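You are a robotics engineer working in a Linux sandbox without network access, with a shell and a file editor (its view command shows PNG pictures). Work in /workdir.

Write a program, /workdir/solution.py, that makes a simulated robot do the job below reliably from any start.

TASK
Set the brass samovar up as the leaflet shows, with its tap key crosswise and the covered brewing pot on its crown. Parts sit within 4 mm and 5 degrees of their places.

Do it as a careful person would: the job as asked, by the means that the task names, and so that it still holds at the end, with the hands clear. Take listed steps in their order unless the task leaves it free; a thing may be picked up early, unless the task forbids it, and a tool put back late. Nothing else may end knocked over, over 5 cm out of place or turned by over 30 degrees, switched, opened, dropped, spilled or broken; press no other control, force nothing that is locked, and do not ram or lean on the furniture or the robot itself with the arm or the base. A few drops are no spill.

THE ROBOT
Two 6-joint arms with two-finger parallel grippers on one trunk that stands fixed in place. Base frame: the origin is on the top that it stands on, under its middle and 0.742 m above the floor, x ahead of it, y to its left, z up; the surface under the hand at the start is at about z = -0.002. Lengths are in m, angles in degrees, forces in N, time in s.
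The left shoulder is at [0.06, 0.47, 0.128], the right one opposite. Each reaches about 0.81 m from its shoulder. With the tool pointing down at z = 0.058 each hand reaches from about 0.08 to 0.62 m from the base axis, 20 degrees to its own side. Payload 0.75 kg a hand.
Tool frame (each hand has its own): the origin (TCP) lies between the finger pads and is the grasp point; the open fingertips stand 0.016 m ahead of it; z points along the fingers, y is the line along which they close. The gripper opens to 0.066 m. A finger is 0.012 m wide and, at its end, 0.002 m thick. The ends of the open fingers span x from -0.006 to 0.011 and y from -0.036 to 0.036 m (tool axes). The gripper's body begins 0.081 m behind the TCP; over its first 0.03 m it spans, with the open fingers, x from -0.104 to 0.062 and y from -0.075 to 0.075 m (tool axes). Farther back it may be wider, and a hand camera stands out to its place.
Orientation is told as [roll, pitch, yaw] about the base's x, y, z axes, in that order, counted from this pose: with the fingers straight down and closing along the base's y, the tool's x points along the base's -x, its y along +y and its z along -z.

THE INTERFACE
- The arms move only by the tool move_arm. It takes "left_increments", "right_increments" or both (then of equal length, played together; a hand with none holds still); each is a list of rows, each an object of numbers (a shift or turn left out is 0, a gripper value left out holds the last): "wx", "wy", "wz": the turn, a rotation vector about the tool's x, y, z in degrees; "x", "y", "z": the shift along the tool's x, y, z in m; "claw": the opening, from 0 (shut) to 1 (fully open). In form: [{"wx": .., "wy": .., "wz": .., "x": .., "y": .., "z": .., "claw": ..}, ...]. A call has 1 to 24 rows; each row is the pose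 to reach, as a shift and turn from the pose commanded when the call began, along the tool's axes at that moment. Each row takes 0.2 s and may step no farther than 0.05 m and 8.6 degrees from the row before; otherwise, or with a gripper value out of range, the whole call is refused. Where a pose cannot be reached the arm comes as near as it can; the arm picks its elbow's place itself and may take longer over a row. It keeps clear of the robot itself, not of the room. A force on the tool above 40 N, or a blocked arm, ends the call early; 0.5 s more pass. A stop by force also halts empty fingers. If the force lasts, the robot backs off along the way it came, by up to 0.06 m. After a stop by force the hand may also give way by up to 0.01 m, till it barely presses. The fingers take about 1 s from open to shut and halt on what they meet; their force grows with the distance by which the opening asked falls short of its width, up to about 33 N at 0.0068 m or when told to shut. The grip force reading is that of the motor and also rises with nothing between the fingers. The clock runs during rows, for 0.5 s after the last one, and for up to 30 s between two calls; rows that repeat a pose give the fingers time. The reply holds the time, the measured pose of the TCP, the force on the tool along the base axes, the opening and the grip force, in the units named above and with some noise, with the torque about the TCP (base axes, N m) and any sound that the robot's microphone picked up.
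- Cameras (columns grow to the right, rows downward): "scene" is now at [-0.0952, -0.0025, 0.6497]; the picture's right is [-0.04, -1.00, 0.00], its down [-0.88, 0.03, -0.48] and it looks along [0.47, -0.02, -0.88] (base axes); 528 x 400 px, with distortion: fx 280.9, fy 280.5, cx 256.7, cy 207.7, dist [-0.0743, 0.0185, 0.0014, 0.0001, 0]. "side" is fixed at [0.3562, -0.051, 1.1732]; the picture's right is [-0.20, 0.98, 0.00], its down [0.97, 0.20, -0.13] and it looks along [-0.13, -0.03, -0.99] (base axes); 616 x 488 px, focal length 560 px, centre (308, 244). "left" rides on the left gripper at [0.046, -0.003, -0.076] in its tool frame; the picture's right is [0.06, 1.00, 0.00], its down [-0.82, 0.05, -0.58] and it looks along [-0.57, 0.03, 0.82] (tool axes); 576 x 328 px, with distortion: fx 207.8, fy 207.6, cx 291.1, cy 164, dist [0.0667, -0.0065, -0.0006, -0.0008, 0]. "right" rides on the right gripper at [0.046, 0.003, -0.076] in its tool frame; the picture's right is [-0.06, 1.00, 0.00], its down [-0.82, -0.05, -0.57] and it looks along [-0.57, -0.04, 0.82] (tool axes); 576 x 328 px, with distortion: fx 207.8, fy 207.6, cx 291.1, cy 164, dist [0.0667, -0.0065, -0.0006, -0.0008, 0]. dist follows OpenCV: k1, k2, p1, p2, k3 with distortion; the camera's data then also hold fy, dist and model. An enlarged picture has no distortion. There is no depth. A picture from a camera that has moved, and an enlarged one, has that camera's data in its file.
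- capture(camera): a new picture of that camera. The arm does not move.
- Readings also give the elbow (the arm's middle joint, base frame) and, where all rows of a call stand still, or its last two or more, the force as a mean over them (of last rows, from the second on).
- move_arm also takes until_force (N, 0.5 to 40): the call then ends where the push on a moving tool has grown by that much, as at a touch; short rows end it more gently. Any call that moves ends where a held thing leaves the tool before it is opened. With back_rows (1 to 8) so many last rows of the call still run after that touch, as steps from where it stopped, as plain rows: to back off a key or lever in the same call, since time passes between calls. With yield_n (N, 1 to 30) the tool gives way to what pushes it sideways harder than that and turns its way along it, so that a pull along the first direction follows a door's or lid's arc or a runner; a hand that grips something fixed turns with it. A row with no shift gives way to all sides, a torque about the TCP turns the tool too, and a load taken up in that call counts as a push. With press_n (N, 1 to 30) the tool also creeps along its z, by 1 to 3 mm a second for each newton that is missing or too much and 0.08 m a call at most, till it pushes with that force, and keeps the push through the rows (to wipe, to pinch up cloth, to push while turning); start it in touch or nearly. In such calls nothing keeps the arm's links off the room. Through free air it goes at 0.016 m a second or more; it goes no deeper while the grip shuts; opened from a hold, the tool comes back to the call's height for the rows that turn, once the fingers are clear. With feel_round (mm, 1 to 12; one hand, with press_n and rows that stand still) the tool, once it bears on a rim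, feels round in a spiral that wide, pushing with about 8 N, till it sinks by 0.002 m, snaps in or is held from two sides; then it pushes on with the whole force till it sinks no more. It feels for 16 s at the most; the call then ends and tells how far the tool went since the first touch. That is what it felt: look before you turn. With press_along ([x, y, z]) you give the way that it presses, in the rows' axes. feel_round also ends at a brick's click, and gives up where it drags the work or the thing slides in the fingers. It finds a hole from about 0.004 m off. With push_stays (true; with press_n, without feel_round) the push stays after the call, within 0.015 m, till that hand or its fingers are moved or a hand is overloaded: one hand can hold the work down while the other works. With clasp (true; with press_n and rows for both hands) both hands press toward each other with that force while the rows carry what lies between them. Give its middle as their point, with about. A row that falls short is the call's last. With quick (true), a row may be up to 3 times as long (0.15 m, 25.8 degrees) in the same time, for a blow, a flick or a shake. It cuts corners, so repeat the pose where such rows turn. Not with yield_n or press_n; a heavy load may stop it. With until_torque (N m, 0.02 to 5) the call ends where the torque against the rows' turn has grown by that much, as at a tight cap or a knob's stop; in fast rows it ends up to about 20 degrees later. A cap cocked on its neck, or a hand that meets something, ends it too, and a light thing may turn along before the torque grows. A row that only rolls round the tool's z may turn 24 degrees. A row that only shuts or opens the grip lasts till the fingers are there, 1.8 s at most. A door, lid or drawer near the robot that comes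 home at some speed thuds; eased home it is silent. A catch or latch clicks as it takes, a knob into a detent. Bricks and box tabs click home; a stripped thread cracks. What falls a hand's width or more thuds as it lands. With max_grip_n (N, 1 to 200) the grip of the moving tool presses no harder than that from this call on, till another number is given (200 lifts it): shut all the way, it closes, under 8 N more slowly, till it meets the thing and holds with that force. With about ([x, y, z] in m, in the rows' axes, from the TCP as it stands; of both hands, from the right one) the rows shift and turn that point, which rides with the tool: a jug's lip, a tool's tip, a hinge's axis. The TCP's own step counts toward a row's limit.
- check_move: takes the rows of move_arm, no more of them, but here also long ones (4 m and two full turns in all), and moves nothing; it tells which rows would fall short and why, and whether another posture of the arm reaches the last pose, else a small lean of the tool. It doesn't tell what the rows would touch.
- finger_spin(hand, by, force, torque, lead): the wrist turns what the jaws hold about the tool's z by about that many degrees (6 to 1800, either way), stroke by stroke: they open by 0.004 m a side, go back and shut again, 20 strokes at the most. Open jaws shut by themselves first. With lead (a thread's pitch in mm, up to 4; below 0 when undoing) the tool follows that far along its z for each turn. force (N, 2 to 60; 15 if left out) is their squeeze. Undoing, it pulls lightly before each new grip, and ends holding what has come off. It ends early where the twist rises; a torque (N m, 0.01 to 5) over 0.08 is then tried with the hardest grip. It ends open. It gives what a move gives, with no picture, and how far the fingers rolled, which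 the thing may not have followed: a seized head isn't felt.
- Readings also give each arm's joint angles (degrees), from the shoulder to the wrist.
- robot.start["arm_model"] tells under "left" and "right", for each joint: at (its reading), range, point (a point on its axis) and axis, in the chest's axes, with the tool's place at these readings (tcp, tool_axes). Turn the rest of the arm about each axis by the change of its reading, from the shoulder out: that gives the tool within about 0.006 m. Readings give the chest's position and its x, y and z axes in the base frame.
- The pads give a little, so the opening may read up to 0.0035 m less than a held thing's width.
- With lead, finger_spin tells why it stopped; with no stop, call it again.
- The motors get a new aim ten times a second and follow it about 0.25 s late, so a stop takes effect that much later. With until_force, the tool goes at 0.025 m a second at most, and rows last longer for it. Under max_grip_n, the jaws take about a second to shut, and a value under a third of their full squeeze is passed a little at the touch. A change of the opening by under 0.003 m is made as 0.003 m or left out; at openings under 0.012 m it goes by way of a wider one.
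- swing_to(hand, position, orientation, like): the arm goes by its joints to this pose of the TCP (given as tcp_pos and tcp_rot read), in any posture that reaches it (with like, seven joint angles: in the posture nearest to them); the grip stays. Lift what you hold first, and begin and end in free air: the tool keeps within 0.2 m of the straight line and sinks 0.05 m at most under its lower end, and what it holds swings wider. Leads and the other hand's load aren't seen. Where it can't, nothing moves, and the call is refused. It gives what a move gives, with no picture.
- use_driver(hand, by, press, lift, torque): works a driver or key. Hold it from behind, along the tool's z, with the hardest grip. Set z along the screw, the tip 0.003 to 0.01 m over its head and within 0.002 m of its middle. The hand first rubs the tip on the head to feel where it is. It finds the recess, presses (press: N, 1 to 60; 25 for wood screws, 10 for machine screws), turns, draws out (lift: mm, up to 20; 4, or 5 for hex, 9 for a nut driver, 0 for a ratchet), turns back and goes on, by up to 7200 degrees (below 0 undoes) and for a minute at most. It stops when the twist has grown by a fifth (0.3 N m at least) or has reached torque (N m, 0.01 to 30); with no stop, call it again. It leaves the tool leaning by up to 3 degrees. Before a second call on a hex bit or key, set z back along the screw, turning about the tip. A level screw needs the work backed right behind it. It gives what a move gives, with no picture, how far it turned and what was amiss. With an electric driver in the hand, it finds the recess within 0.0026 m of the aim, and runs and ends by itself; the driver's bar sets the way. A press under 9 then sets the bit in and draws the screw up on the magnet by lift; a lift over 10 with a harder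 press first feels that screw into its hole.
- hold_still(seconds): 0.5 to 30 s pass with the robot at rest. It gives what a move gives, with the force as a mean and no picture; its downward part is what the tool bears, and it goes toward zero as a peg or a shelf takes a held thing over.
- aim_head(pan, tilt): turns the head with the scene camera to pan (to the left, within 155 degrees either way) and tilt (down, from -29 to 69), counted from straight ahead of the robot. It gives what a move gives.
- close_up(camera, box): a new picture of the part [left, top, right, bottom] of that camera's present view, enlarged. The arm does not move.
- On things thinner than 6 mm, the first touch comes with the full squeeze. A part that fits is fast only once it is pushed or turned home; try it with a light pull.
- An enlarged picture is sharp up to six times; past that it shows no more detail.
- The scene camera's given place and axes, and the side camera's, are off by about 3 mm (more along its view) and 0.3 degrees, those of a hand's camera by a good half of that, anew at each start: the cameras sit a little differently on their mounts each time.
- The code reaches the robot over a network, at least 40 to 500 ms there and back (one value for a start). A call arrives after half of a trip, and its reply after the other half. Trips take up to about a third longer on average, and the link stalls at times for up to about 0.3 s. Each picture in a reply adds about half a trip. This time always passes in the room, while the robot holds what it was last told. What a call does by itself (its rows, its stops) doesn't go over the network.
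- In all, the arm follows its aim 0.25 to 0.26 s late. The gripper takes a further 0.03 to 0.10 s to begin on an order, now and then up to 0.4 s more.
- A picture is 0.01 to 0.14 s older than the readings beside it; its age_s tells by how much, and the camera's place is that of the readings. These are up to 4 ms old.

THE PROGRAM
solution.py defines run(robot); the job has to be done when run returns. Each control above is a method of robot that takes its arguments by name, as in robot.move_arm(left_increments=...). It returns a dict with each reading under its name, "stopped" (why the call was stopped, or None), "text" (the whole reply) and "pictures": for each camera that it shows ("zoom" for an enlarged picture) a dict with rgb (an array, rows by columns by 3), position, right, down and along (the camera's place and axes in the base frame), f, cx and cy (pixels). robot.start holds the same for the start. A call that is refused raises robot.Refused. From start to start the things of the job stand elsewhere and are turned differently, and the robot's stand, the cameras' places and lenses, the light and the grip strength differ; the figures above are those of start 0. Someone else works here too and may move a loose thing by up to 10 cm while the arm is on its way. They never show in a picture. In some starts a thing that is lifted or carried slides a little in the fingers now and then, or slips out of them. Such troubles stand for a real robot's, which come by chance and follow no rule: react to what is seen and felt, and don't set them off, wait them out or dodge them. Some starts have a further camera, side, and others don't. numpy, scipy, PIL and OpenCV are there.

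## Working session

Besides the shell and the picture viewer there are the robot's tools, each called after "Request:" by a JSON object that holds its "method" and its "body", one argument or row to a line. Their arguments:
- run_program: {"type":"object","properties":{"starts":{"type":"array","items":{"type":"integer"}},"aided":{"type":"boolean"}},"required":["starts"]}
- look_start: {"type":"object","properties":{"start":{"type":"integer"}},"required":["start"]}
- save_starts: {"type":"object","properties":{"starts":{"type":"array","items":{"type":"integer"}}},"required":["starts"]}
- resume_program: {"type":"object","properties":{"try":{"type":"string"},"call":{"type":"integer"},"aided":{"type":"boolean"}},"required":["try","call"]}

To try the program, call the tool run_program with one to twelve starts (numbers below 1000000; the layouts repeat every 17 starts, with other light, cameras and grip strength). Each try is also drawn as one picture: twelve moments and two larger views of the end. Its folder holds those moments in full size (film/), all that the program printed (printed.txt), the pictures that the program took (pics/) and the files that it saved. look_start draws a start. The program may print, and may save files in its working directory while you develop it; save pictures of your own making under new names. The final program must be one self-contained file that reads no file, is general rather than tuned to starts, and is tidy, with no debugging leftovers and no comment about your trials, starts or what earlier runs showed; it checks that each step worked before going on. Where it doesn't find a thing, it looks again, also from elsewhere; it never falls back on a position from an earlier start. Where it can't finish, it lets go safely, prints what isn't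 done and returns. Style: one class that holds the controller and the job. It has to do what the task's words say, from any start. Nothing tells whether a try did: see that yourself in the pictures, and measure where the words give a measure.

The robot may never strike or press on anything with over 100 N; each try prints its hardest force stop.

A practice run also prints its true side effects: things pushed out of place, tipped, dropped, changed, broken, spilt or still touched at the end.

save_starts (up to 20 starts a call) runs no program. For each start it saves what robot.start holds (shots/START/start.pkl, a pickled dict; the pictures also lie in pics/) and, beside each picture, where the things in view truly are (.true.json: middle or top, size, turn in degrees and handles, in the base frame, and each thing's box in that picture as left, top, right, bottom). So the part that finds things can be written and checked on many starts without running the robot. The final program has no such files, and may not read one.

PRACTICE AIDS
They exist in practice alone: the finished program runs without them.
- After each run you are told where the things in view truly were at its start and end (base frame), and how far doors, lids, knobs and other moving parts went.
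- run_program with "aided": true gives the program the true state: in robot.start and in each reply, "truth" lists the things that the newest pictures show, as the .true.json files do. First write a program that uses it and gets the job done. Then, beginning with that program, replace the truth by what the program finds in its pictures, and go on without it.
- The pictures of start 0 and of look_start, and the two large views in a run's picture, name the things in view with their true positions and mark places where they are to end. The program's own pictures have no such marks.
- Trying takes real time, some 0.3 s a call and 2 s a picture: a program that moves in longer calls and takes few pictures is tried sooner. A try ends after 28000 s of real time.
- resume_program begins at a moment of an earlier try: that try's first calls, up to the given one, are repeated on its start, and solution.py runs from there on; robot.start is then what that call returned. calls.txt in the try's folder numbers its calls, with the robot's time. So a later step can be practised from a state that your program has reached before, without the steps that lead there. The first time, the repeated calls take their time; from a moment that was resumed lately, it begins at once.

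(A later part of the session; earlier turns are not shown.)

```bash
cd /workdir && cut -c1-170 runs/010_start9/log.txt
```

```text
     see fingers right  [0 t=0] m=0.96 n=160 chi=1 d=[0.3 0.2 1.1 0.2 0.1 0.2 0. ] 
     see fingers left   [0 t=0] m=0.99 n=160 chi=1 d=[ 0.4  1.   1.2 -0.  -0.1 -0.1  0. ] 
     see samovar scene  [6 t=14] m=0.91 n=689 chi=1 d=[ 3.2 -9.1 -0.8 -0.1 -0.1  0.4 -0.1] err=[ 0.4 -2.  -0.3] yaw=0 tilt=0/0
     see samovar side   [7 t=14] m=0.81 n=798 chi=1 d=[-3.2 -5.3  1.4 -0.  -0.  -0.3 -0. ] err=[ 0.  -2.9 -0. ] yaw=0 tilt=0/0
LOCATE samovar [0.224, 0.024, 0.102] -92.0 0 (2, 0)
     see leaflet scene  [9 t=14] m=0.77 n=318 chi=12 d=[-17.2  -4.2  -5.3  -0.2   0.1   0.2  -0. ] err=[-10.   -0.9  -4.7] yaw=1 tilt=0/0
    MISS leaflet left   [10 t=14] m=0.38 n=213 err=[-10.   -0.9  -4.7] yaw=1 tilt=0/0
     see leaflet side   [11 t=14] m=0.61 n=197 chi=3 d=[ 2.4  1.1  2.   0.  -0.3 -0.1 -0. ] err=[-10.   -0.3  -3.4] yaw=1 tilt=0/0
LOCATE leaflet [0.538, -0.285, 0.129] -87.0 0 (2, 1)
     see key     scene  [13 t=14] m=0.77 n=164 chi=2 d=[ 4.8  0.1 -0.4  0.1  0.1  0.1 -0.7] err=[ 2.9 -0.1  0.2] yaw=0 tilt=0/0
     see key     right  [14 t=14] m=0.61 n=254 chi=8 d=[12.5 -0.1 -0.2 -4.2 -0.9 -3.7 -1.2] err=[2.8 0.2 0.1] yaw=-0 tilt=0/0
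LOCATE key [0.397, 0.12, 0.023] 141.0 0 (2, 0)
     see lid     scene  [16 t=14] m=0.95 n=412 chi=0 d=[ 0.8 -1.2  0.4 -0.2 -0.   0.6  0. ] err=[ 0.6 -0.7  0.2] yaw=1 tilt=0/0
     see lid     side   [17 t=14] m=0.95 n=289 chi=2 d=[-0.1  0.1 -1.1  0.2  0.2 -0.6 -0. ] err=[ 0.7 -0.7 -0.5] yaw=0 tilt=0/0
LOCATE lid [0.355, 0.362, 0.022] -131.0 0 (2, 0)
     see crown   scene  [19 t=14] m=0.89 n=366 chi=2 d=[ 4.8 -1.3  0.5 -0.5 -0.3 -0.   0. ] err=[ 3.  -0.8  0.4] yaw=-0 tilt=1/0
     see crown   left   [20 t=14] m=0.66 n=145 chi=6 d=[-84.2 -23.7  -3.8  -0.9  -1.   -0.1   0.5] err=[ 2.9 -0.9 -0. ] yaw=-0 tilt=1/0
LOCATE crown [0.197, -0.381, 0.024] -85.0 0 (2, 0)
     see pot     scene  [22 t=14] m=0.90 n=501 chi=1 d=[ 2.3 -1.4  0.2  0.3 -0.1  0.4  0. ] err=[ 1.7 -1.3  0.1] yaw=0 tilt=0/0
     see pot     right  [23 t=14] m=0.83 n=472 chi=2 d=[-3.2  0.6 -1.6 -0.4  0.1 -0.4 -0. ] err=[ 1.3 -1.2 -1.8] yaw=0 tilt=0/0
LOCATE pot [0.166, -0.236, 0.036] 78.0 0 (2, 0)
     see cover   scene  [25 t=14] m=1.00 n=196 chi=1 d=[ 1.6  0.6  1.5 -0.1 -0.2  0.   0.1] err=[1.4 0.5 0.8] yaw=-0 tilt=0/0
     see cover   right  [26 t=14] m=0.83 n=227 chi=2 d=[-0.6 -0.1 -0.6  0.5 -0.2 -0.   0. ] err=[1.3 0.4 0.6] yaw=-0 tilt=1/0
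LOCATE cover [0.371, -0.201, 0.01] -45.0 0 (2, 0)
     see key     scene  [28 t=14] m=0.75 n=164 chi=2 d=[-0.5  0.3 -0.4  0.4  0.9  0.3 -1. ] err=[0.7 0.  1.3] yaw=-0 tilt=0/0
     see key     right  [29 t=14] m=0.59 n=254 chi=6 d=[ 0.5  1.1 -1.1 -2.7  0.2 -2.9 -1.5] err=[0.7 0.1 1.1] yaw=-0 tilt=1/0
     see samovar scene  [30 t=14] m=0.91 n=690 chi=0 d=[ 0.1  0.   0.1 -0.  -0.   0.1  0. ] err=[ 0.8 -0.6 -1.3] yaw=1 tilt=0/0
PLAN key [30 t=14] cost=4.6 left heading=90 tilt=30 spot=None turn=0
     see key     scene  [32 t=40] m=0.76 n=164 chi=2 d=[-0.5  0.2 -0.4  0.2  0.9  0.4 -1. ] err=[0.6 0.1 1. ] yaw=-0 tilt=1/0
     see key     left   [34 t=43] m=0.76 n=222 chi=5 d=[ 8.8  4.3 -2.2 -0.3  0.1  0.2  0. ] err=[ 1.5 -0.2  0.7] yaw=-0 tilt=0/0
     see key     left   [37 t=47] m=0.81 n=226 chi=1 d=[0.2 0.6 0.4 0.1 0.2 0.4 0. ] err=[ 1.6 -0.2  0.9] yaw=-0 tilt=0/0
  gripped key [39 t=51] width=27.0 force=25.5 off=[-0.9 -0.6 -1.   0.1 -0.2  0.1]
     see key     left   [41 t=53] m=0.88 n=225 chi=0 d=[ 0.1  0.7  0.9 -0.8 -0.1  0.6  0. ] err=[1.4 0.3 1.2] yaw=-0 tilt=0/0
    MISS key     right  [42 t=53] m=0.51 n=221 err=[1.4 0.3 1.2] yaw=-0 tilt=0/0
     see key     side   [43 t=53] m=0.71 n=127 chi=3 d=[-0.1 -0.3 -2.2  0.7  0.3 -0.6 -1.3] err=[ 1.1 -0.2 -0.2] yaw=-0 tilt=0/0
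     see samovar left   [46 t=64] m=0.84 n=578 chi=4 d=[ 0.4  3.5 -1.3  0.4  0.1 -0.7 -0. ] err=[ 2.4 -1.  -0.8] yaw=0 tilt=0/0
     see samovar left   [48 t=68] m=0.85 n=406 chi=2 d=[-0.4  0.7 -0.9 -0.1  0.2 -0.1  0. ] err=[ 2.7 -0.8 -0.7] yaw=0 tilt=0/0
     see samovar left   [49 t=68] m=0.84 n=407 chi=0 d=[ 0.  -0.2 -0.1 -0.1  0.1 -0.1  0. ] err=[ 2.8 -0.8 -0.7] yaw=0 tilt=0/0
     see key     left   [49 t=68] m=0.71 n=224 chi=1 d=[-0.7 -0.3 -0.8 -0.4 -0.1 -0.6  0. ] err=[ 2.5 -0.7 -1. ] yaw=-1 tilt=1/0
     see samovar side   [50 t=68] m=0.79 n=693 chi=1 d=[-0.  -0.3 -0.1  0.  -0.  -0.1 -0. ] err=[ 2.7 -0.9 -0.7] yaw=0 tilt=0/0
     see key     side   [50 t=68] m=0.73 n=161 chi=3 d=[ 0.9 -0.5 -0.2  0.8  1.   0.2 -0.9] err=[ 2.8 -0.6 -1. ] yaw=-0 tilt=1/0
     see samovar scene  [51 t=68] m=0.89 n=594 chi=0 d=[ 0.2  0.   0.  -0.  -0.1  0.1  0. ] err=[ 2.8 -0.8 -0.8] yaw=0 tilt=0/0
     see key     scene  [51 t=68] m=0.85 n=63 chi=4 d=[-0.5  1.7  0.   5.6  1.6 -4.6 -2.1] err=[ 3.  -0.7 -1.2] yaw=-1 tilt=0/0
     see samovar left   [53 t=73] m=0.85 n=318 chi=1 d=[ 0.  -0.1 -0.4 -0.   0.1 -0.  -0. ] err=[ 2.8 -0.8 -0.9] yaw=0 tilt=0/0
     see key     left   [53 t=73] m=0.73 n=228 chi=5 d=[ 0.1  0.9  1.1  0.8 -0.2  0.3  0. ] err=[ 2.8 -0.7 -0.8] yaw=-1 tilt=0/0
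     see samovar side   [54 t=73] m=0.78 n=671 chi=1 d=[-0.2 -0.2 -0.1  0.  -0.  -0.1 -0. ] err=[ 2.8 -0.8 -0.9] yaw=0 tilt=0/0
     see key     side   [54 t=73] m=0.78 n=152 chi=3 d=[ 0.8 -0.9 -0.2  0.4 -0.1  0.7 -1.4] err=[ 2.6 -0.8 -0.6] yaw=-1 tilt=0/0
     see samovar left   [56 t=76] m=0.78 n=283 chi=0 d=[ 0.1 -0.  -0.2 -0.   0.1 -0.   0. ] err=[ 2.9 -0.8 -0.9] yaw=0 tilt=0/0
     see key     left   [56 t=76] m=0.72 n=231 chi=3 d=[-0.5  0.4 -0.4  0.   0.3  0.5 -0. ] err=[ 2.9 -0.4 -0.7] yaw=0 tilt=0/0
     see samovar side   [57 t=76] m=0.78 n=659 chi=1 d=[-0.2 -0.1 -0.   0.  -0.  -0.1 -0. ] err=[ 2.9 -0.8 -0.9] yaw=0 tilt=0/0
     see key     side   [57 t=76] m=0.79 n=155 chi=3 d=[ 0.6 -0.6 -1.   1.2  1.3  0.4 -1.1] err=[ 3.  -0.3 -0.9] yaw=0 tilt=0/0
  entry key [57 t=76] [-0.5  0.2 24.9  0.4 -0.1 -0.1] size=0.934
     lower [58 t=80] asked,went,depth=[12.  12.2 24.9]
     lower [59 t=81] asked,went,depth=[24.  24.  24.9]
     lower [60 t=83] asked,went,depth=[29.  25.5 24.9]
     lower [61 t=84] asked,went,depth=[34.  25.6 24.9]
     lower [62 t=85] asked,went,depth=[39.  25.9 24.9]
  down key [62 t=85] [ 0.8 -1.6 -1.  -0.5 -0.6 -0.1] size=0.934
     see samovar left   [63 t=85] m=0.77 n=166 chi=15 d=[ 0.3  0.1 -0.2 -0.   0.1  0.8  0. ] err=[ 2.8 -0.9 -1.2] yaw=-1 tilt=0/0
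     see key     left   [63 t=85] m=0.78 n=195 chi=1 d=[0.  0.2 1.  0.8 0.1 0.5 0. ] err=[ 2.9  0.4 -1.2] yaw=-1 tilt=1/0
     see samovar scene  [64 t=85] m=0.89 n=580 chi=14 d=[ 0.3  0.2  0.  -0.  -0.1  0.7  0. ] err=[ 2.8 -0.9 -1.1] yaw=-1 tilt=0/0
     see key     scene  [64 t=85] m=0.89 n=69 chi=16 d=[-0.6 -0.4  0.1  2.6  1.3 -7.   1.2] err=[ 3.1 -0.3 -1. ] yaw=-2 tilt=1/0
  seen key [64 t=85] [ 0.7 -1.7 -0.1 -0.2 -0.5 -1.6] size=0.934
     see samovar left   [68 t=92] m=0.77 n=414 chi=3 d=[-0.2  0.5 -0.3  0.1  0.   0.5 -0. ] err=[ 2.9  0.1 -0.9] yaw=-1 tilt=0/0
     see key     left   [68 t=92] m=0.66 n=172 chi=2 d=[-0.6  0.8 -1.3  0.6  2.3  2.7 -0.1] err=[ 3.1  0.1 -1.4] yaw=-0 tilt=1/0
     see samovar scene  [69 t=92] m=0.89 n=657 chi=10 d=[ 0.1  0.2  0.  -0.  -0.   0.5  0. ] err=[ 3.   0.  -0.8] yaw=-1 tilt=0/0
     see key     scene  [69 t=92] m=0.69 n=154 chi=5 d=[ 0.8 -1.   0.3 -1.  -1.7 -1.3  1.6] err=[ 2.9 -0.1 -1.1] yaw=-1 tilt=1/0
  released key [69 t=92] [ 0.6 -1.6 -0.2 -0.5 -0.8 -0.5] size=0.934
     see key     scene  [74 t=104] m=0.64 n=175 chi=7 d=[-1.2  0.6 -0.5  0.3  1.5  0.  -2. ] err=[ 2.8 -0.1 -1. ] yaw=-1 tilt=0/0
     see key     side   [75 t=104] m=0.86 n=211 chi=3 d=[-0.1 -0.3 -0.2  0.6  0.4  0.8 -0.1] err=[ 2.8 -0.1 -1. ] yaw=-1 tilt=0/0
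     see samovar scene  [76 t=104] m=0.90 n=655 chi=7 d=[ 0.1  0.2  0.  -0.  -0.   0.5  0. ] err=[ 3.1  0.1 -0.9] yaw=-0 tilt=0/0
     see lid     scene  [78 t=104] m=0.95 n=412 chi=0 d=[-0.  -0.2  0.4 -0.1  0.   0.2  0. ] err=[ 3.5 -1.1 -1.1] yaw=-0 tilt=0/0
     see lid     side   [79 t=104] m=0.94 n=300 chi=1 d=[-1.3  0.4  0.8  0.   0.1 -0.3  0.1] err=[ 3.5 -1.1 -1.1] yaw=-0 tilt=0/0
     see samovar scene  [80 t=104] m=0.90 n=655 chi=6 d=[ 0.1  0.1  0.  -0.  -0.   0.4  0. ] err=[ 3.1  0.1 -0.9] yaw=-0 tilt=0/0
PLAN lid [80 t=104] cost=4.7 left heading=135 tilt=-20 spot=None turn=0
     see lid     left   [82 t=117] m=0.92 n=308 chi=3 d=[ 2.4  0.8  0.5  0.2 -0.2  0.5  0. ] err=[ 4.2 -0.8 -0.8] yaw=-0 tilt=0/0
     see lid     left   [85 t=120] m=0.91 n=292 chi=1 d=[ 0.2 -0.1  0.1  0.1  0.1 -0.2 -0. ] err=[ 4.4 -0.8 -0.8] yaw=-0 tilt=0/0
  gripped lid [87 t=125] width=49.1 force=24.9 off=[ 0.   0.2 -0.  -0.   0.   0.2]
     see lid     left   [89 t=127] m=0.78 n=267 chi=0 d=[-0.1 -0.   0.3 -0.  -0.   0.1 -0. ] err=[ 4.4 -0.8 -0.7] yaw=0 tilt=0/0
     see lid     side   [90 t=127] m=0.57 n=369 chi=1 d=[ 0.4 -0.   0.2  0.1 -0.2  0.3 -0. ] err=[ 4.6 -0.8 -0.6] yaw=0 tilt=0/0
     see samovar left   [93 t=135] m=0.90 n=223 chi=2 d=[-1.2  0.8 -0.2 -0.   0.1  0.4 -0. ] err=[ 3.4  0.7 -0.8] yaw=-1 tilt=0/0
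     see samovar side   [95 t=138] m=0.81 n=771 chi=4 d=[-0.1 -0.2  0.  -0.   0.   0.3 -0. ] err=[ 3.4  0.7 -0.8] yaw=-1 tilt=0/0
     see samovar left   [96 t=138] m=0.59 n=96 chi=1 d=[ -5.4 -12.2  -0.3  -3.2   1.7   0.    0.2] err=[ 3.5  0.6 -0.8] yaw=-1 tilt=0/0
     see lid     left   [96 t=138] m=0.91 n=267 chi=0 d=[-0.1 -0.3 -0.2  0.   0.2 -0.2 -0. ] err=[ 2.2 -0.3 -1.3] yaw=-0 tilt=0/0
     see samovar side   [97 t=138] m=0.80 n=573 chi=2 d=[-0.1 -0.2 -0.  -0.   0.   0.3 -0. ] err=[ 3.5  0.6 -0.8] yaw=-1 tilt=0/0
     see lid     side   [97 t=138] m=0.83 n=373 chi=4 d=[ 1.3 -0.4  0.4 -0.1 -0.1  0.2 -0.1] err=[ 2.6 -0.1 -0.6] yaw=0 tilt=0/0
     see samovar scene  [98 t=138] m=0.88 n=340 chi=4 d=[ 0.2 -0.   0.  -0.1 -0.1  0.3  0.1] err=[ 3.5  0.7 -0.7] yaw=-0 tilt=0/0
     see lid     scene  [98 t=138] m=0.95 n=245 chi=6 d=[ 0.5 -0.5  0.7 -0.6  0.6 -0.1  0. ] err=[ 3.1 -0.3 -0.8] yaw=0 tilt=0/0
     see samovar left   [100 t=142] m=0.62 n=114 chi=3 d=[-0.2 -0.3 -0.2 -0.2  0.2 -0.3 -0.1] err=[ 3.5  0.7 -0.8] yaw=-0 tilt=0/0
     see lid     left   [100 t=142] m=0.89 n=267 chi=1 d=[-0.2  0.2 -0.5  0.1 -0.  -0.  -0. ] err=[3.4 0.5 0.1] yaw=-0 tilt=0/1
     see samovar side   [101 t=142] m=0.81 n=583 chi=2 d=[-0.2 -0.1 -0.  -0.   0.   0.2 -0. ] err=[ 3.5  0.7 -0.8] yaw=-0 tilt=0/0
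     see lid     side   [101 t=142] m=0.84 n=388 chi=0 d=[ 0.4 -0.2 -0.3  0.   0.   0.1 -0. ] err=[3.5 0.5 0. ] yaw=-0 tilt=1/1
     see samovar left   [103 t=146] m=0.64 n=117 chi=1 d=[-0.3  0.2 -0.1 -0.1  0.2 -0.1 -0. ] err=[ 3.5  0.7 -0.8] yaw=-0 tilt=0/0
     see lid     left   [103 t=146] m=0.89 n=270 chi=4 d=[-0.1  0.6  0.6 -0.1 -0.1 -0.1 -0. ] err=[ 3.5  0.3 -0.8] yaw=-0 tilt=0/0
     see samovar side   [104 t=146] m=0.81 n=567 chi=2 d=[-0.  -0.2  0.  -0.  -0.   0.2 -0. ] err=[ 3.5  0.7 -0.8] yaw=-0 tilt=0/0
     see lid     side   [104 t=146] m=0.82 n=395 chi=0 d=[ 0.6 -0.4 -0.2  0.1  0.  -0.2 -0. ] err=[ 3.6  0.3 -0.8] yaw=-0 tilt=0/0
  entry lid [105 t=149] [-0.1 -0.1 38.8 -0.   0.1  0. ] size=0.934
     lower [106 t=151] asked,went,depth=[12.  11.6 38.8]
     lower [107 t=153] asked,went,depth=[24.  24.1 38.8]
     lower [108 t=155] asked,went,depth=[36.  35.3 38.8]
     lower [109 t=156] asked,went,depth=[41.  38.  38.8]
     lower [110 t=158] asked,went,depth=[46.  37.5 38.8]
     lower [111 t=159] asked,went,depth=[51.  37.4 38.8]
  down lid [111 t=159] [-1.1 -0.2  1.4 -1.4 -0.7  0.1] size=0.934
     see samovar left   [112 t=159] m=0.68 n=148 chi=2 d=[-0.5 -0.  -0.  -0.   0.   0.3 -0. ] err=[ 3.5  0.7 -0.8] yaw=-0 tilt=0/0
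     see lid     left   [112 t=159] m=0.86 n=167 chi=0 d=[-0.4 -0.2 -0.3  0.6 -0.1  0.1 -0. ] err=[ 3.5 -0.  -0.4] yaw=-0 tilt=1/1
     see samovar side   [113 t=159] m=0.80 n=516 chi=3 d=[-0.1 -0.1  0.  -0.  -0.   0.2  0. ] err=[ 3.5  0.7 -0.8] yaw=-0 tilt=0/0
     see lid     side   [113 t=159] m=0.84 n=334 chi=1 d=[-0.1  0.1  0.2 -0.1  0.3  0.   0. ] err=[ 3.6 -0.  -0.2] yaw=-0 tilt=1/1
  seen lid [113 t=159] [-1.2 -0.5  1.2 -0.9 -0.7  0.1] size=0.934
     see samovar left   [117 t=166] m=0.79 n=186 chi=4 d=[-0.1  0.1  0.4 -0.1 -0.2  0.3  0. ] err=[ 3.4 -0.3 -0.9] yaw=-0 tilt=0/0
     see lid     left   [117 t=166] m=0.92 n=220 chi=4 d=[ 1.4 -1.  -2.7  0.3  0.3  0.2 -0. ] err=[ 3.3 -0.2 -0.4] yaw=-0 tilt=0/0
     see samovar side   [118 t=166] m=0.77 n=571 chi=2 d=[-0.2 -0.   0.  -0.  -0.   0.2 -0. ] err=[ 3.2 -0.2 -0.4] yaw=-0 tilt=0/0
     see lid     side   [118 t=166] m=0.84 n=374 chi=3 d=[-0.4 -0.2  0.2  0.1  0.4  0.3  0. ] err=[ 3.1 -0.4 -0.3] yaw=-0 tilt=0/0
  released lid [118 t=166] [-0.6  0.2 -0.1 -0.  -0.2  0.2] size=0.934
     see lid     scene  [122 t=175] m=0.94 n=341 chi=3 d=[-0.5  0.2  0.4 -0.3  0.4  0.5  0. ] err=[ 2.9 -0.2 -0.1] yaw=-0 tilt=0/0
     see lid     side   [123 t=175] m=0.90 n=307 chi=1 d=[-0.5  0.3  0.3  0.1  0.1  0.1  0. ] err=[ 2.9 -0.3 -0.1] yaw=-0 tilt=0/0
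     see samovar side   [124 t=175] m=0.76 n=556 chi=2 d=[-0.1  0.   0.  -0.  -0.   0.2 -0. ] err=[ 3.3 -0.2 -0.5] yaw=-0 tilt=0/0
     see crown   scene  [126 t=175] m=0.87 n=366 chi=0 d=[ 0.   0.   0.4  0.  -0.1 -0.   0. ] err=[ 1.2  0.3 -0.9] yaw=-0 tilt=1/0
     see crown   left   [127 t=175] m=0.69 n=280 chi=3 d=[-0.1 -2.9  2.1 -0.1 -0.6 -0.  -0.5] err=[ 1.2  0.3 -0.9] yaw=-0 tilt=1/0
     see samovar side   [128 t=175] m=0.76 n=556 chi=2 d=[-0.1  0.   0.  -0.  -0.   0.2 -0. ] err=[ 3.3 -0.2 -0.5] yaw=-0 tilt=0/0
PLAN crown [128 t=175] cost=4.6 right heading=120 tilt=-40 spot=None turn=270
     see crown   right  [130 t=187] m=0.85 n=374 chi=13 d=[-4.8  0.9 -4.8  0.2  0.3  0.  -0. ] err=[-1.4 -0.6 -3. ] yaw=0 tilt=1/0
     see crown   right  [133 t=191] m=0.88 n=368 chi=1 d=[-0.6  0.3 -0.3  0.   0.3 -0.   0. ] err=[-1.6 -0.6 -3.1] yaw=0 tilt=1/0
  gripped crown [135 t=195] width=49.1 force=24.9 off=[ 0.3 -0.5 -1.3 -0.3 -0.   0.5]
     see crown   right  [137 t=198] m=0.85 n=364 chi=2 d=[-0.4 -1.1  1.6  2.3 -3.2  0.   0. ] err=[-1.5 -0.4 -2.7] yaw=-1 tilt=4/4
     see crown   scene  [138 t=198] m=0.85 n=187 chi=5 d=[-0.5 -0.3  0.5 -0.7  1.2 -0.   0.2] err=[-1.7 -0.6 -2.7] yaw=-1 tilt=3/4
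     see samovar right  [141 t=208] m=0.64 n=145 chi=7 d=[-1.7  0.4 -4.7 -0.3  0.5  0.2 -0.1] err=[ 1.7 -1.  -0.6] yaw=-1 tilt=0/0
     see samovar right  [143 t=210] m=0.59 n=141 chi=4 d=[-1.1  0.2 -1.1 -0.1 -0.   0.1 -0.1] err=[ 1.6 -1.1 -0.7] yaw=-1 tilt=0/0
     see samovar right  [144 t=210] m=0.58 n=141 chi=1 d=[ 0.3 -0.4 -0.5 -0.2 -0.1  0.  -0.2] err=[ 1.6 -1.1 -0.8] yaw=-1 tilt=0/0
     see crown   right  [144 t=210] m=0.81 n=364 chi=0 d=[-0.5 -0.3 -0.4 -0.5  0.   0.   0. ] err=[-0.9  0.4 -2.4] yaw=-0 tilt=1/1
     see samovar side   [145 t=210] m=0.70 n=314 chi=1 d=[-0.2 -0.2  0.1 -0.   0.   0.1 -0.1] err=[ 1.6 -1.2 -0.8] yaw=-1 tilt=0/0
     see crown   side   [145 t=210] m=0.81 n=272 chi=22 d=[ 2.3 -0.9  1.8  0.5  0.7  0.  -0.2] err=[ 0.2  0.  -0.3] yaw=1 tilt=1/1
     see samovar scene  [146 t=210] m=0.85 n=231 chi=4 d=[ 0.   0.3  0.   0.1 -0.1  0.3  0. ] err=[ 1.5 -1.3 -0.7] yaw=-1 tilt=0/0
     see crown   scene  [146 t=210] m=0.85 n=298 chi=17 d=[ 1.5 -0.8  0.1  0.6 -0.  -0.   0. ] err=[ 1.2 -0.7 -0.3] yaw=2 tilt=1/1
     see samovar right  [148 t=215] m=0.67 n=158 chi=5 d=[ 1.4  0.9  0.   0.  -0.1 -0.5  0. ] err=[ 1.4 -1.2 -0.5] yaw=-1 tilt=0/0
< truncated lines 136-139 >
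... -0. ] err=[ 1.4 -1.2 -0.5] yaw=-1 tilt=0/0
     see crown   right  [151 t=219] m=0.81 n=364 chi=3 d=[ 0.2  0.1  0.1  1.1  0.2 -0.  -0. ] err=[ 0.9 -0.8  0.3] yaw=2 tilt=1/0
     see samovar side   [152 t=219] m=0.79 n=352 chi=1 d=[ 0.   0.   0.1  0.  -0.1  0.1  0. ] err=[ 1.4 -1.3 -0.5] yaw=-1 tilt=0/0
     see crown   side   [152 t=219] m=0.74 n=290 chi=4 d=[ 0.7 -0.3  0.1 -0.6 -0.2 -0.  -0.1] err=[ 0.2 -0.7  0.5] yaw=1 tilt=0/0
  entry crown [153 t=222] [-0.2 -0.1 22.1  0.2  0.2 -0.6] size=0.935
     lower [154 t=224] asked,went,depth=[12.  12.2 22.1]
     lower [155 t=226] asked,went,depth=[22.1 21.4 22.1]
     lower [156 t=227] asked,went,depth=[27.1 21.8 22.1]
     lower [157 t=228] asked,went,depth=[32.1 21.9 22.1]
  down crown [157 t=228] [ 0.2  1.6  0.4  1.6  0.5 -1.1] size=0.935
     see samovar right  [158 t=228] m=0.66 n=164 chi=6 d=[-1.7  1.   0.5  0.1  0.3  0.3  0. ] err=[ 1.4 -1.2 -0.6] yaw=-1 tilt=0/0
     see crown   right  [158 t=228] m=0.78 n=322 chi=1 d=[ 0.1 -0.4 -0.  -2.1 -0.9 -0.  -0. ] err=[ 1.6 -0.9 -0.2] yaw=1 tilt=1/0
     see samovar side   [159 t=228] m=0.77 n=343 chi=1 d=[-0.1  0.   0.1 -0.  -0.1  0.1 -0. ] err=[ 1.4 -1.2 -0.6] yaw=-1 tilt=0/0
     see crown   side   [159 t=228] m=0.79 n=275 chi=3 d=[ 0.6 -0.9 -0.   0.4  0.2  0.  -0.1] err=[ 1.5 -1.1  0.1] yaw=1 tilt=0/0
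  seen crown [159 t=228] [ 0.7  0.7  0.1 -0.  -0.3 -1.5] size=0.935
     see samovar right  [163 t=236] m=0.72 n=223 chi=3 d=[-0.3 -0.2  0.1 -0.2 -0.1  0.4  0.1] err=[ 1.4 -1.2 -0.5] yaw=-1 tilt=0/0
     see crown   right  [163 t=236] m=0.81 n=317 chi=1 d=[-0.5  0.8 -0.6  0.8  0.6  0.  -0. ] err=[ 1.2 -0.7 -0.4] yaw=1 tilt=1/0
     see samovar side   [164 t=236] m=0.77 n=341 chi=1 d=[-0.1  0.1  0.1  0.  -0.1  0.1  0. ] err=[ 1.4 -1.2 -0.5] yaw=-1 tilt=0/0
     see crown   side   [164 t=236] m=0.77 n=277 chi=3 d=[ 1.2 -1.5  0.2 -0.8 -0.4 -0.  -0.3] err=[ 1.3 -1.1  0. ] yaw=1 tilt=0/0
  released crown [164 t=236] [ 0.4  0.7  0.1  0.  -0.1 -1.5] size=0.935
     see crown   side   [168 t=247] m=0.86 n=276 chi=1 d=[ 1.  -1.  -0.4 -0.1 -0.  -0.  -0.2] err=[ 1.3 -1.1  0. ] yaw=1 tilt=0/0
     see crown   scene  [169 t=247] m=0.84 n=355 chi=1 d=[-0.1  0.2 -0.4 -0.1 -0.2 -0.  -0. ] err=[ 1.2 -1.   0. ] yaw=1 tilt=0/0
     see samovar scene  [170 t=247] m=0.87 n=412 chi=3 d=[ 0.1  0.   0.  -0.  -0.1  0.2  0.1] err=[ 1.4 -1.2 -0.5] yaw=-1 tilt=0/0
     see pot     scene  [172 t=247] m=0.90 n=496 chi=0 d=[ 0.1  0.   0.4  0.2 -0.  -0.   0. ] err=[-1.7 -1.4 -1.2] yaw=-0 tilt=0/0
     see pot     right  [173 t=247] m=0.83 n=472 chi=3 d=[ 0.  -0.5  1.1 -0.5  0.1 -0.4  0.1] err=[-1.8 -1.5 -1. ] yaw=-0 tilt=0/0
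     see samovar scene  [174 t=247] m=0.87 n=412 chi=2 d=[ 0.1  0.   0.  -0.  -0.1  0.2  0.1] err=[ 1.4 -1.3 -0.6] yaw=-1 tilt=0/0
PLAN pot [174 t=247] cost=3.5 right heading=285 tilt=-50 spot=None turn=0
     see pot     scene  [176 t=258] m=0.90 n=496 chi=0 d=[ 0.1  0.1  0.3  0.2 -0.   0.   0. ] err=[-1.8 -1.5 -1. ] yaw=-0 tilt=0/0
     see pot     right  [178 t=262] m=0.83 n=460 chi=2 d=[ 0.8 -0.3  0.4  0.1 -0.5 -0.4  0. ] err=[-1.8 -1.5 -0.8] yaw=-0 tilt=0/0
     see pot     right  [181 t=265] m=0.87 n=414 chi=1 d=[ 0.   0.4 -0.   0.2 -0.3 -0.2  0. ] err=[-1.8 -1.5 -0.8] yaw=-0 tilt=0/0
  gripped pot [183 t=270] width=45.4 force=25.2 off=[-0.5  1.6  2.5  0.1  0.1  0.1]
     see pot     right  [185 t=272] m=0.84 n=299 chi=1 d=[-0.4  1.6 -0.1  0.2  0.   0.2  0. ] err=[-1.3 -1.6 -0.3] yaw=-0 tilt=1/0
     see pot     scene  [186 t=272] m=0.90 n=429 chi=1 d=[-0.2  0.2  0.1  0.1  0.5  0.1  0. ] err=[-1.3 -1.4 -0.3] yaw=-0 tilt=0/0
     see samovar scene  [190 t=284] m=0.86 n=391 chi=2 d=[ 0.1  0.   0.  -0.  -0.1  0.2  0.1] err=[ 1.4 -1.3 -0.6] yaw=-1 tilt=0/0
     see samovar side   [192 t=287] m=0.78 n=456 chi=1 d=[-0.1  0.1  0.1 -0.  -0.1  0.1 -0. ] err=[ 1.4 -1.3 -0.6] yaw=-1 tilt=0/0
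     see samovar right  [193 t=287] m=0.59 n=61 chi=2 d=[ 2.   1.5  1.1  1.  -0.4  0.6  0.1] err=[ 1.4 -1.2 -0.6] yaw=-1 tilt=0/0
    MISS crown   right  [193 t=287] m=0.00 n=0 err=[ 1.2 -1.  -0. ] yaw=1 tilt=0/0
     see pot     right  [193 t=287] m=0.80 n=292 chi=0 d=[-0.5  0.8  0.4  0.3  0.2  0.2  0. ] err=[ 1.4 -1.  -1. ] yaw=-0 tilt=0/0
     see samovar scene  [194 t=287] m=0.88 n=146 chi=5 d=[ 0.2  0.4  0.1  0.2 -0.1  0.3  0.1] err=[ 1.4 -1.3 -0.6] yaw=-1 tilt=0/0
    MISS crown   scene  [194 t=287] m=0.00 n=0 err=[ 1.2 -1.1  0. ] yaw=1 tilt=0/0
     see pot     scene  [194 t=287] m=0.83 n=372 chi=2 d=[ 0.2  0.4  1.2 -0.1 -0.2  0.2  0.1] err=[ 1.6 -0.6 -1. ] yaw=-0 tilt=0/0
     see samovar side   [195 t=287] m=0.78 n=99 chi=1 d=[-0.5 -0.4  0.3 -0.1  0.1  0.1 -0.3] err=[ 1.4 -1.4 -0.7] yaw=-1 tilt=0/0
     see crown   side   [195 t=287] m=0.80 n=275 chi=3 d=[ 1.6 -1.5 -0.6 -0.1 -0.  -0.  -0.5] err=[ 1.2 -1.2 -0.1] yaw=1 tilt=0/0
     see pot     side   [195 t=287] m=0.77 n=305 chi=2 d=[ 0.4 -0.7  1.   0.1 -0.1 -0.  -0. ] err=[ 1.5 -0.8  0.1] yaw=-0 tilt=0/0
     see samovar right  [197 t=292] m=0.56 n=25 chi=3 d=[-6.2 -0.1 -1.3  0.   2.3 -0.5 -3.2] err=[ 1.4 -1.4 -0.8] yaw=-1 tilt=0/0
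    MISS crown   right  [197 t=292] m=0.00 n=0 err=[ 1.2 -1.2 -0.1] yaw=1 tilt=0/0
     see pot     right  [197 t=292] m=0.81 n=290 chi=3 d=[-0.5 -0.8 -0.5  0.1  0.1  0.1 -0. ] err=[1.5 0.  0.4] yaw=-0 tilt=0/0
     see samovar scene  [198 t=292] m=0.89 n=159 chi=6 d=[-0.5 -0.2  0.  -0.   0.2  0.3  0.1] err=[ 1.4 -1.4 -0.8] yaw=-1 tilt=0/0
    MISS crown   scene  [198 t=292] m=0.00 n=0 err=[ 1.2 -1.2 -0.2] yaw=1 tilt=0/0
     see pot     scene  [198 t=292] m=0.86 n=369 chi=1 d=[-0.4 -0.5  1.1 -0.2  0.  -0.1  0.1] err=[ 1.3 -0.1  0.4] yaw=-0 tilt=0/0
     see samovar right  [200 t=296] m=0.70 n=24 chi=4 d=[-8.4 -0.8 -2.  -1.4  2.7  0.3 -4.8] err=[ 1.4 -1.4 -0.7] yaw=-1 tilt=0/0
    MISS crown   right  [200 t=296] m=0.00 n=0 err=[ 1.2 -1.2 -0.1] yaw=1 tilt=0/0
     see pot     right  [200 t=296] m=0.80 n=296 chi=1 d=[ 0.2 -0.  -0.1 -0.1  0.2  0.   0. ] err=[ 1.4 -0.4  0.2] yaw=-0 tilt=0/0
     see samovar scene  [201 t=296] m=0.92 n=217 chi=2 d=[ 0.8 -0.4 -0.  -0.2 -0.3  0.1  0. ] err=[ 1.4 -1.4 -0.7] yaw=-1 tilt=0/0
    MISS crown   scene  [201 t=296] m=0.00 n=0 err=[ 1.2 -1.2 -0.1] yaw=1 tilt=0/0
     see pot     scene  [201 t=296] m=0.82 n=372 chi=1 d=[ 0.3 -0.1  1.   0.  -0.1 -0.1  0.1] err=[ 1.7 -0.4  0.3] yaw=-1 tilt=0/0
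  entry pot [201 t=296] [-0.5 -0.3 11.5 -0.1 -0.   0.1] size=0.935
     lower [202 t=299] asked,went,depth=[11.5 11.  11.5]
     lower [203 t=300] asked,went,depth=[16.5 10.9 11.5]
     lower [204 t=302] asked,went,depth=[21.5 10.9 11.5]
  down pot [204 t=302] [ 2.2  0.2  0.7  1.  -0.6  0.3] size=0.935
     see samovar right  [205 t=302] m=0.69 n=20 chi=2 d=[-9.5 -2.8 -2.1 -2.6  3.7 -0.2 -4.5] err=[ 1.4 -1.4 -0.7] yaw=-1 tilt=0/0
    MISS crown   right  [205 t=302] m=0.00 n=0 err=[ 1.2 -1.2 -0.1] yaw=1 tilt=0/1
     see pot     right  [205 t=302] m=0.84 n=296 chi=0 d=[-0.5  0.   0.5 -0.3  0.7  0.   0. ] err=[ 1.9 -0.5  1. ] yaw=-0 tilt=1/1
     see samovar scene  [206 t=302] m=0.94 n=213 chi=1 d=[ 0.5 -0.3  0.  -0.1 -0.2  0.1  0. ] err=[ 1.4 -1.4 -0.7] yaw=-1 tilt=0/0
    MISS crown   scene  [206 t=302] m=0.00 n=0 err=[ 1.2 -1.2 -0.1] yaw=1 tilt=0/1
     see pot     scene  [206 t=302] m=0.84 n=375 chi=1 d=[-0.3 -0.3  1.   0.1  0.  -0.2  0.1] err=[ 1.7 -0.6  1.1] yaw=-0 tilt=1/1
  seen pot [206 t=302] [ 1.6 -0.1  1.2  0.7  0.1  0.2] size=0.935
     see samovar right  [210 t=309] m=0.77 n=202 chi=1 d=[ 0.2 -0.8  0.  -0.2 -0.1  0.   0. ] err=[ 1.4 -1.4 -0.7] yaw=-1 tilt=0/0
     see pot     right  [210 t=309] m=0.83 n=457 chi=0 d=[-0.7 -0.1 -0.6 -0.4  0.1 -0.   0. ] err=[ 1.5 -0.1  0.7] yaw=-1 tilt=0/0
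     see samovar scene  [211 t=309] m=0.90 n=301 chi=1 d=[ 0.2 -0.2  0.  -0.1 -0.1  0.1  0.1] err=[ 1.4 -1.4 -0.7] yaw=-1 tilt=0/0
     see pot     scene  [211 t=309] m=0.91 n=465 chi=1 d=[ 0.3 -0.2  1.  -0.2 -0.2 -0.1  0.1] err=[ 1.7 -0.1  0.7] yaw=-1 tilt=0/0
  released pot [211 t=309] [ 1.4 -2.   0.8 -0.1  0.2 -0.1] size=0.935
     see pot     scene  [215 t=319] m=0.92 n=467 chi=0 d=[-0.  -0.1  0.7 -0.1 -0.1 -0.   0. ] err=[ 1.7 -0.1  0.7] yaw=-1 tilt=0/0
     see pot     side   [216 t=319] m=0.90 n=436 chi=2 d=[-0.3  0.4 -0.7  0.1 -0.1  0.   0. ] err=[ 1.7 -0.   0.1] yaw=-1 tilt=0/0
     see samovar side   [217 t=319] m=0.80 n=456 chi=1 d=[-0.1  0.1  0.1 -0.  -0.1  0.1 -0. ] err=[ 1.4 -1.4 -0.6] yaw=-1 tilt=0/0
     see cover   scene  [219 t=319] m=1.00 n=196 chi=0 d=[-0.1 -0.1  0.4 -0.3  0.2 -0.   0.1] err=[-0.8 -2.1  0.4] yaw=-0 tilt=0/0
     see cover   right  [220 t=319] m=0.83 n=227 chi=2 d=[ 0.4  0.2  2.8 -0.1 -0.3  0.   0.1] err=[-0.9 -2.2  0.6] yaw=0 tilt=1/0
     see samovar side   [221 t=319] m=0.79 n=456 chi=1 d=[-0.1  0.1  0.1 -0.  -0.   0.1 -0. ] err=[ 1.4 -1.4 -0.7] yaw=-1 tilt=0/0
PLAN cover [221 t=319] cost=6.8 right heading=225 tilt=-30 spot=None turn=90
     see cover   right  [224 t=333] m=0.98 n=193 chi=2 d=[ 0.4 -1.1  1.8 -0.5  0.1 -0.   0.1] err=[-0.9 -2.3  0.9] yaw=0 tilt=0/0
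     see cover   right  [226 t=337] m=0.99 n=180 chi=2 d=[ 0.7 -0.2 -0.5 -0.2  0.1 -0.  -0. ] err=[-0.8 -2.3  0.6] yaw=0 tilt=0/0
     see cover   right  [229 t=340] m=0.98 n=148 chi=3 d=[ 0.6 -0.1 -0.1 -0.1  0.2 -0.  -0. ] err=[-0.8 -2.4  0.5] yaw=0 tilt=0/0
  gripped cover [231 t=345] width=12.7 force=24.8 off=[ 2.2  2.6  1.5  0.5 -0.7  0.5]
     see cover   right  [233 t=347] m=0.94 n=104 chi=3 d=[ 1.9  3.3 -0.6  0.4  0.  -0.  -0. ] err=[-1.4 -2.4 -0.8] yaw=-0 tilt=1/1
     see cover   side   [234 t=347] m=0.70 n=75 chi=5 d=[ 0.7  0.6  0.4 -1.6 -1.5  0.   0.5] err=[-1.1 -1.7 -0.8] yaw=-0 tilt=0/1
     see samovar side   [237 t=354] m=0.80 n=456 chi=1 d=[-0.2 -0.   0.1 -0.  -0.   0.  -0. ] err=[ 1.3 -1.6 -0.8] yaw=-1 tilt=0/0
     see samovar right  [238 t=354] m=0.79 n=53 chi=2 d=[-10.7 -12.8  -0.1  -6.4   5.1   1.6   1. ] err=[ 1.4 -1.6 -0.8] yaw=-1 tilt=0/0
     see pot     right  [238 t=354] m=0.66 n=47 chi=3 d=[0.3 0.8 0.4 1.9 0.8 0.8 0. ] err=[ 1.6 -0.2 -0. ] yaw=-1 tilt=0/0
     see cover   right  [238 t=354] m=0.87 n=105 chi=0 d=[ 0.  -0.1  0.   0.2  0.  -0.  -0. ] err=[ 0.6 -1.5 -1. ] yaw=0 tilt=0/1
     see samovar side   [239 t=354] m=0.83 n=44 chi=1 d=[ 0.8  0.8  1.2  1.   0.   0.1 -0.3] err=[ 1.4 -1.6 -0.8] yaw=-1 tilt=0/0
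     see pot     side   [239 t=354] m=0.80 n=436 chi=0 d=[-0.2  0.1 -0.   0.1  0.  -0.   0. ] err=[ 1.6 -0.2 -0. ] yaw=-1 tilt=0/0
     see cover   side   [239 t=354] m=0.81 n=194 chi=7 d=[ 0.8 -0.3  1.1 -0.2  0.4  0.  -0.3] err=[ 0.8 -1.5  0. ] yaw=0 tilt=1/1
     see samovar left   [240 t=354] m=0.74 n=77 chi=2 d=[-0.3  1.   0.2 -0.1 -0.  -0.   0.1] err=[ 1.3 -1.6 -1. ] yaw=-1 tilt=0/0
     see pot     left   [240 t=354] m=0.78 n=352 chi=6 d=[ 0.3 -1.4 -0.   0.5 -0.1 -0.3 -0.2] err=[ 1.6 -0.3 -0.1] yaw=-1 tilt=0/0
     see cover   left   [240 t=354] m=0.76 n=193 chi=11 d=[-0.2 -0.5  0.9 -2.1  0.3  0.  -0.2] err=[ 0.8 -1.5  0.2] yaw=0 tilt=1/1
     see samovar right  [242 t=359] m=0.80 n=56 chi=2 d=[ -6.9 -27.8   0.2 -12.2   3.9   1.6   3.5] err=[ 1.2 -1.6 -0.8] yaw=-1 tilt=0/0
     see pot     right  [242 t=359] m=0.82 n=96 chi=3 d=[-0.7  0.9  0.   1.9  1.2  0.2 -0. ] err=[ 1.5 -0.2 -0.1] yaw=-1 tilt=0/0
     see cover   right  [242 t=359] m=0.79 n=106 chi=1 d=[ 0.5  0.1 -0.5  0.3 -0.6  0.  -0. ] err=[ 0.9 -1.1  0.1] yaw=-0 tilt=1/1
     see samovar side   [243 t=359] m=0.74 n=98 chi=0 d=[-0.3 -0.6  0.4 -0.1  0.  -0.  -0.3] err=[ 1.2 -1.6 -0.8] yaw=-1 tilt=0/0
     see pot     side   [243 t=359] m=0.80 n=430 chi=0 d=[-0.1  0.1 -0.   0.1  0.1  0.   0. ] err=[ 1.5 -0.3 -0.1] yaw=-1 tilt=0/0
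     see cover   side   [243 t=359] m=0.73 n=192 chi=3 d=[ 0.5 -0.3 -0.4 -0.1  0.7 -0.  -0.4] err=[ 1.  -1.  -0.2] yaw=-0 tilt=1/1
     see samovar right  [245 t=363] m=0.77 n=55 chi=2 d=[-11.4 -16.2   0.   -7.3   6.1   2.4   1.6] err=[ 1.2 -1.6 -0.8] yaw=-1 tilt=0/0
     see pot     right  [245 t=363] m=0.80 n=95 chi=0 d=[-0.2  0.7 -0.1  1.3  0.3  0.1 -0. ] err=[ 1.5 -0.3 -0.2] yaw=-1 tilt=0/0
     see cover   right  [245 t=363] m=0.89 n=102 chi=4 d=[-0.7  0.1 -0.5  0.1 -0.1  0.  -0. ] err=[ 1.1 -0.7 -0.6] yaw=1 tilt=0/0
     see samovar side   [246 t=363] m=0.80 n=112 chi=0 d=[-0.2 -0.   0.  -0.   0.   0.  -0. ] err=[ 1.2 -1.6 -0.9] yaw=-1 tilt=0/0
     see pot     side   [246 t=363] m=0.82 n=400 chi=0 d=[-0.1 -0.  -0.1  0.1  0.   0.1  0. ] err=[ 1.5 -0.3 -0.2] yaw=-1 tilt=0/0
     see cover   side   [246 t=363] m=0.82 n=185 chi=1 d=[ 0.2 -0.2  0.2 -0.1  0.3  0.  -0.1] err=[ 1.1 -0.8 -0.3] yaw=1 tilt=0/0
  entry cover [254 t=380] [ 0.4  0.6 11.4  0.3  0.3 -0.3] size=0.936
     lower [255 t=381] asked,went,depth=[11.4 11.2 11.4]
     lower [256 t=383] asked,went,depth=[16.4 11.3 11.4]
     lower [257 t=384] asked,went,depth=[21.4 11.4 11.4]
  down cover [257 t=384] [ 1.8  0.2  0.2  1.5 -0.5  0. ] size=0.936
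     see samovar right  [258 t=384] m=0.78 n=51 chi=2 d=[-11.9  -4.1  -0.3  -2.6   6.9   3.   -0.2] err=[ 1.2 -1.6 -0.9] yaw=-1 tilt=0/0
     see pot     right  [258 t=384] m=0.89 n=93 chi=8 d=[ 0.7 -0.3  0.3  0.6 -0.  -0.2 -0. ] err=[ 0.5 -0.3 -0.2] yaw=-1 tilt=0/1
     see cover   right  [258 t=384] m=0.83 n=105 chi=0 d=[ 0.1 -0.4 -0.3 -0.9  0.2 -0.  -0. ] err=[ 0.8 -1.2 -1.2] yaw=0 tilt=1/1
     see samovar side   [259 t=384] m=0.79 n=142 chi=0 d=[-0.2 -0.1 -0.   0.   0.   0.1  0. ] err=[ 1.2 -1.6 -0.9] yaw=-1 tilt=0/0
     see pot     side   [259 t=384] m=0.85 n=320 chi=17 d=[ 0.3 -0.4  0.1  0.5  0.5 -0.1 -0. ] err=[ 0.5 -0.3 -0.1] yaw=-1 tilt=0/1
     see cover   side   [259 t=384] m=0.59 n=151 chi=6 d=[-0.3 -0.3  0.3 -0.4 -1.2 -0.   0.1] err=[-0.4 -1.4 -0.9] yaw=0 tilt=1/1
  seen cover [259 t=384] [ 1.3  0.  -0.2  0.3 -1.1 -0.3] size=0.936
     see samovar right  [263 t=392] m=0.76 n=121 chi=2 d=[ 0.8  0.6 -0.   0.1 -0.   0.3 -0. ] err=[ 1.2 -1.6 -0.9] yaw=-1 tilt=0/0
     see cover   right  [263 t=392] m=0.98 n=178 chi=1 d=[-1.2  1.3 -0.6  0.5  0.3  0.  -0. ] err=[-0.4 -1.8  0.2] yaw=-0 tilt=0/0
     see samovar side   [264 t=392] m=0.80 n=128 chi=0 d=[-0.2  0.1 -0.1  0.   0.   0.   0.1] err=[ 1.3 -1.6 -0.9] yaw=-1 tilt=0/0
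     see cover   side   [264 t=392] m=0.68 n=190 chi=4 d=[ 0.7 -0.   0.  -0.3  0.2 -0.  -0.2] err=[-0.1 -1.6  0.3] yaw=-0 tilt=0/0
  released cover [264 t=392] [-0.6 -1.2  0.  -0.1 -0.2 -0.6] size=0.936
     see cover   scene  [269 t=403] m=0.99 n=196 chi=4 d=[ 0.7 -0.1 -0.6  0.2 -0.1  0.  -0.1] err=[ 0.3 -1.9  0.2] yaw=-0 tilt=0/0
     see cover   side   [270 t=403] m=0.73 n=190 chi=1 d=[ 0.3 -0.1 -0.  -0.1  0.  -0.  -0.1] err=[ 0.3 -1.8  0.2] yaw=-0 tilt=0/0
     see samovar side   [271 t=403] m=0.80 n=456 chi=1 d=[-0.1  0.1  0.1 -0.  -0.1  0.1 -0. ] err=[ 1.2 -1.7 -0.9] yaw=-1 tilt=0/0
final key 1.0mm 0.6deg [ 1.   0.3 -0.2  0.4 -0.1 -0.4]
final lid 1.0mm 0.3deg [-0.4 -1.   0.1  0.1 -0.   0.2]
final crown 0.8mm 0.1deg [ -0.7   0.2   0.1   0.1   0.1 -91.5]
final pot 2.1mm 0.3deg [ 1.1  1.8  0.3 -0.1  0.1 -0.2]
final cover 3.1mm 0.1deg [ 2.6  1.7  0.2  0.1 -0.1 89.5]
```

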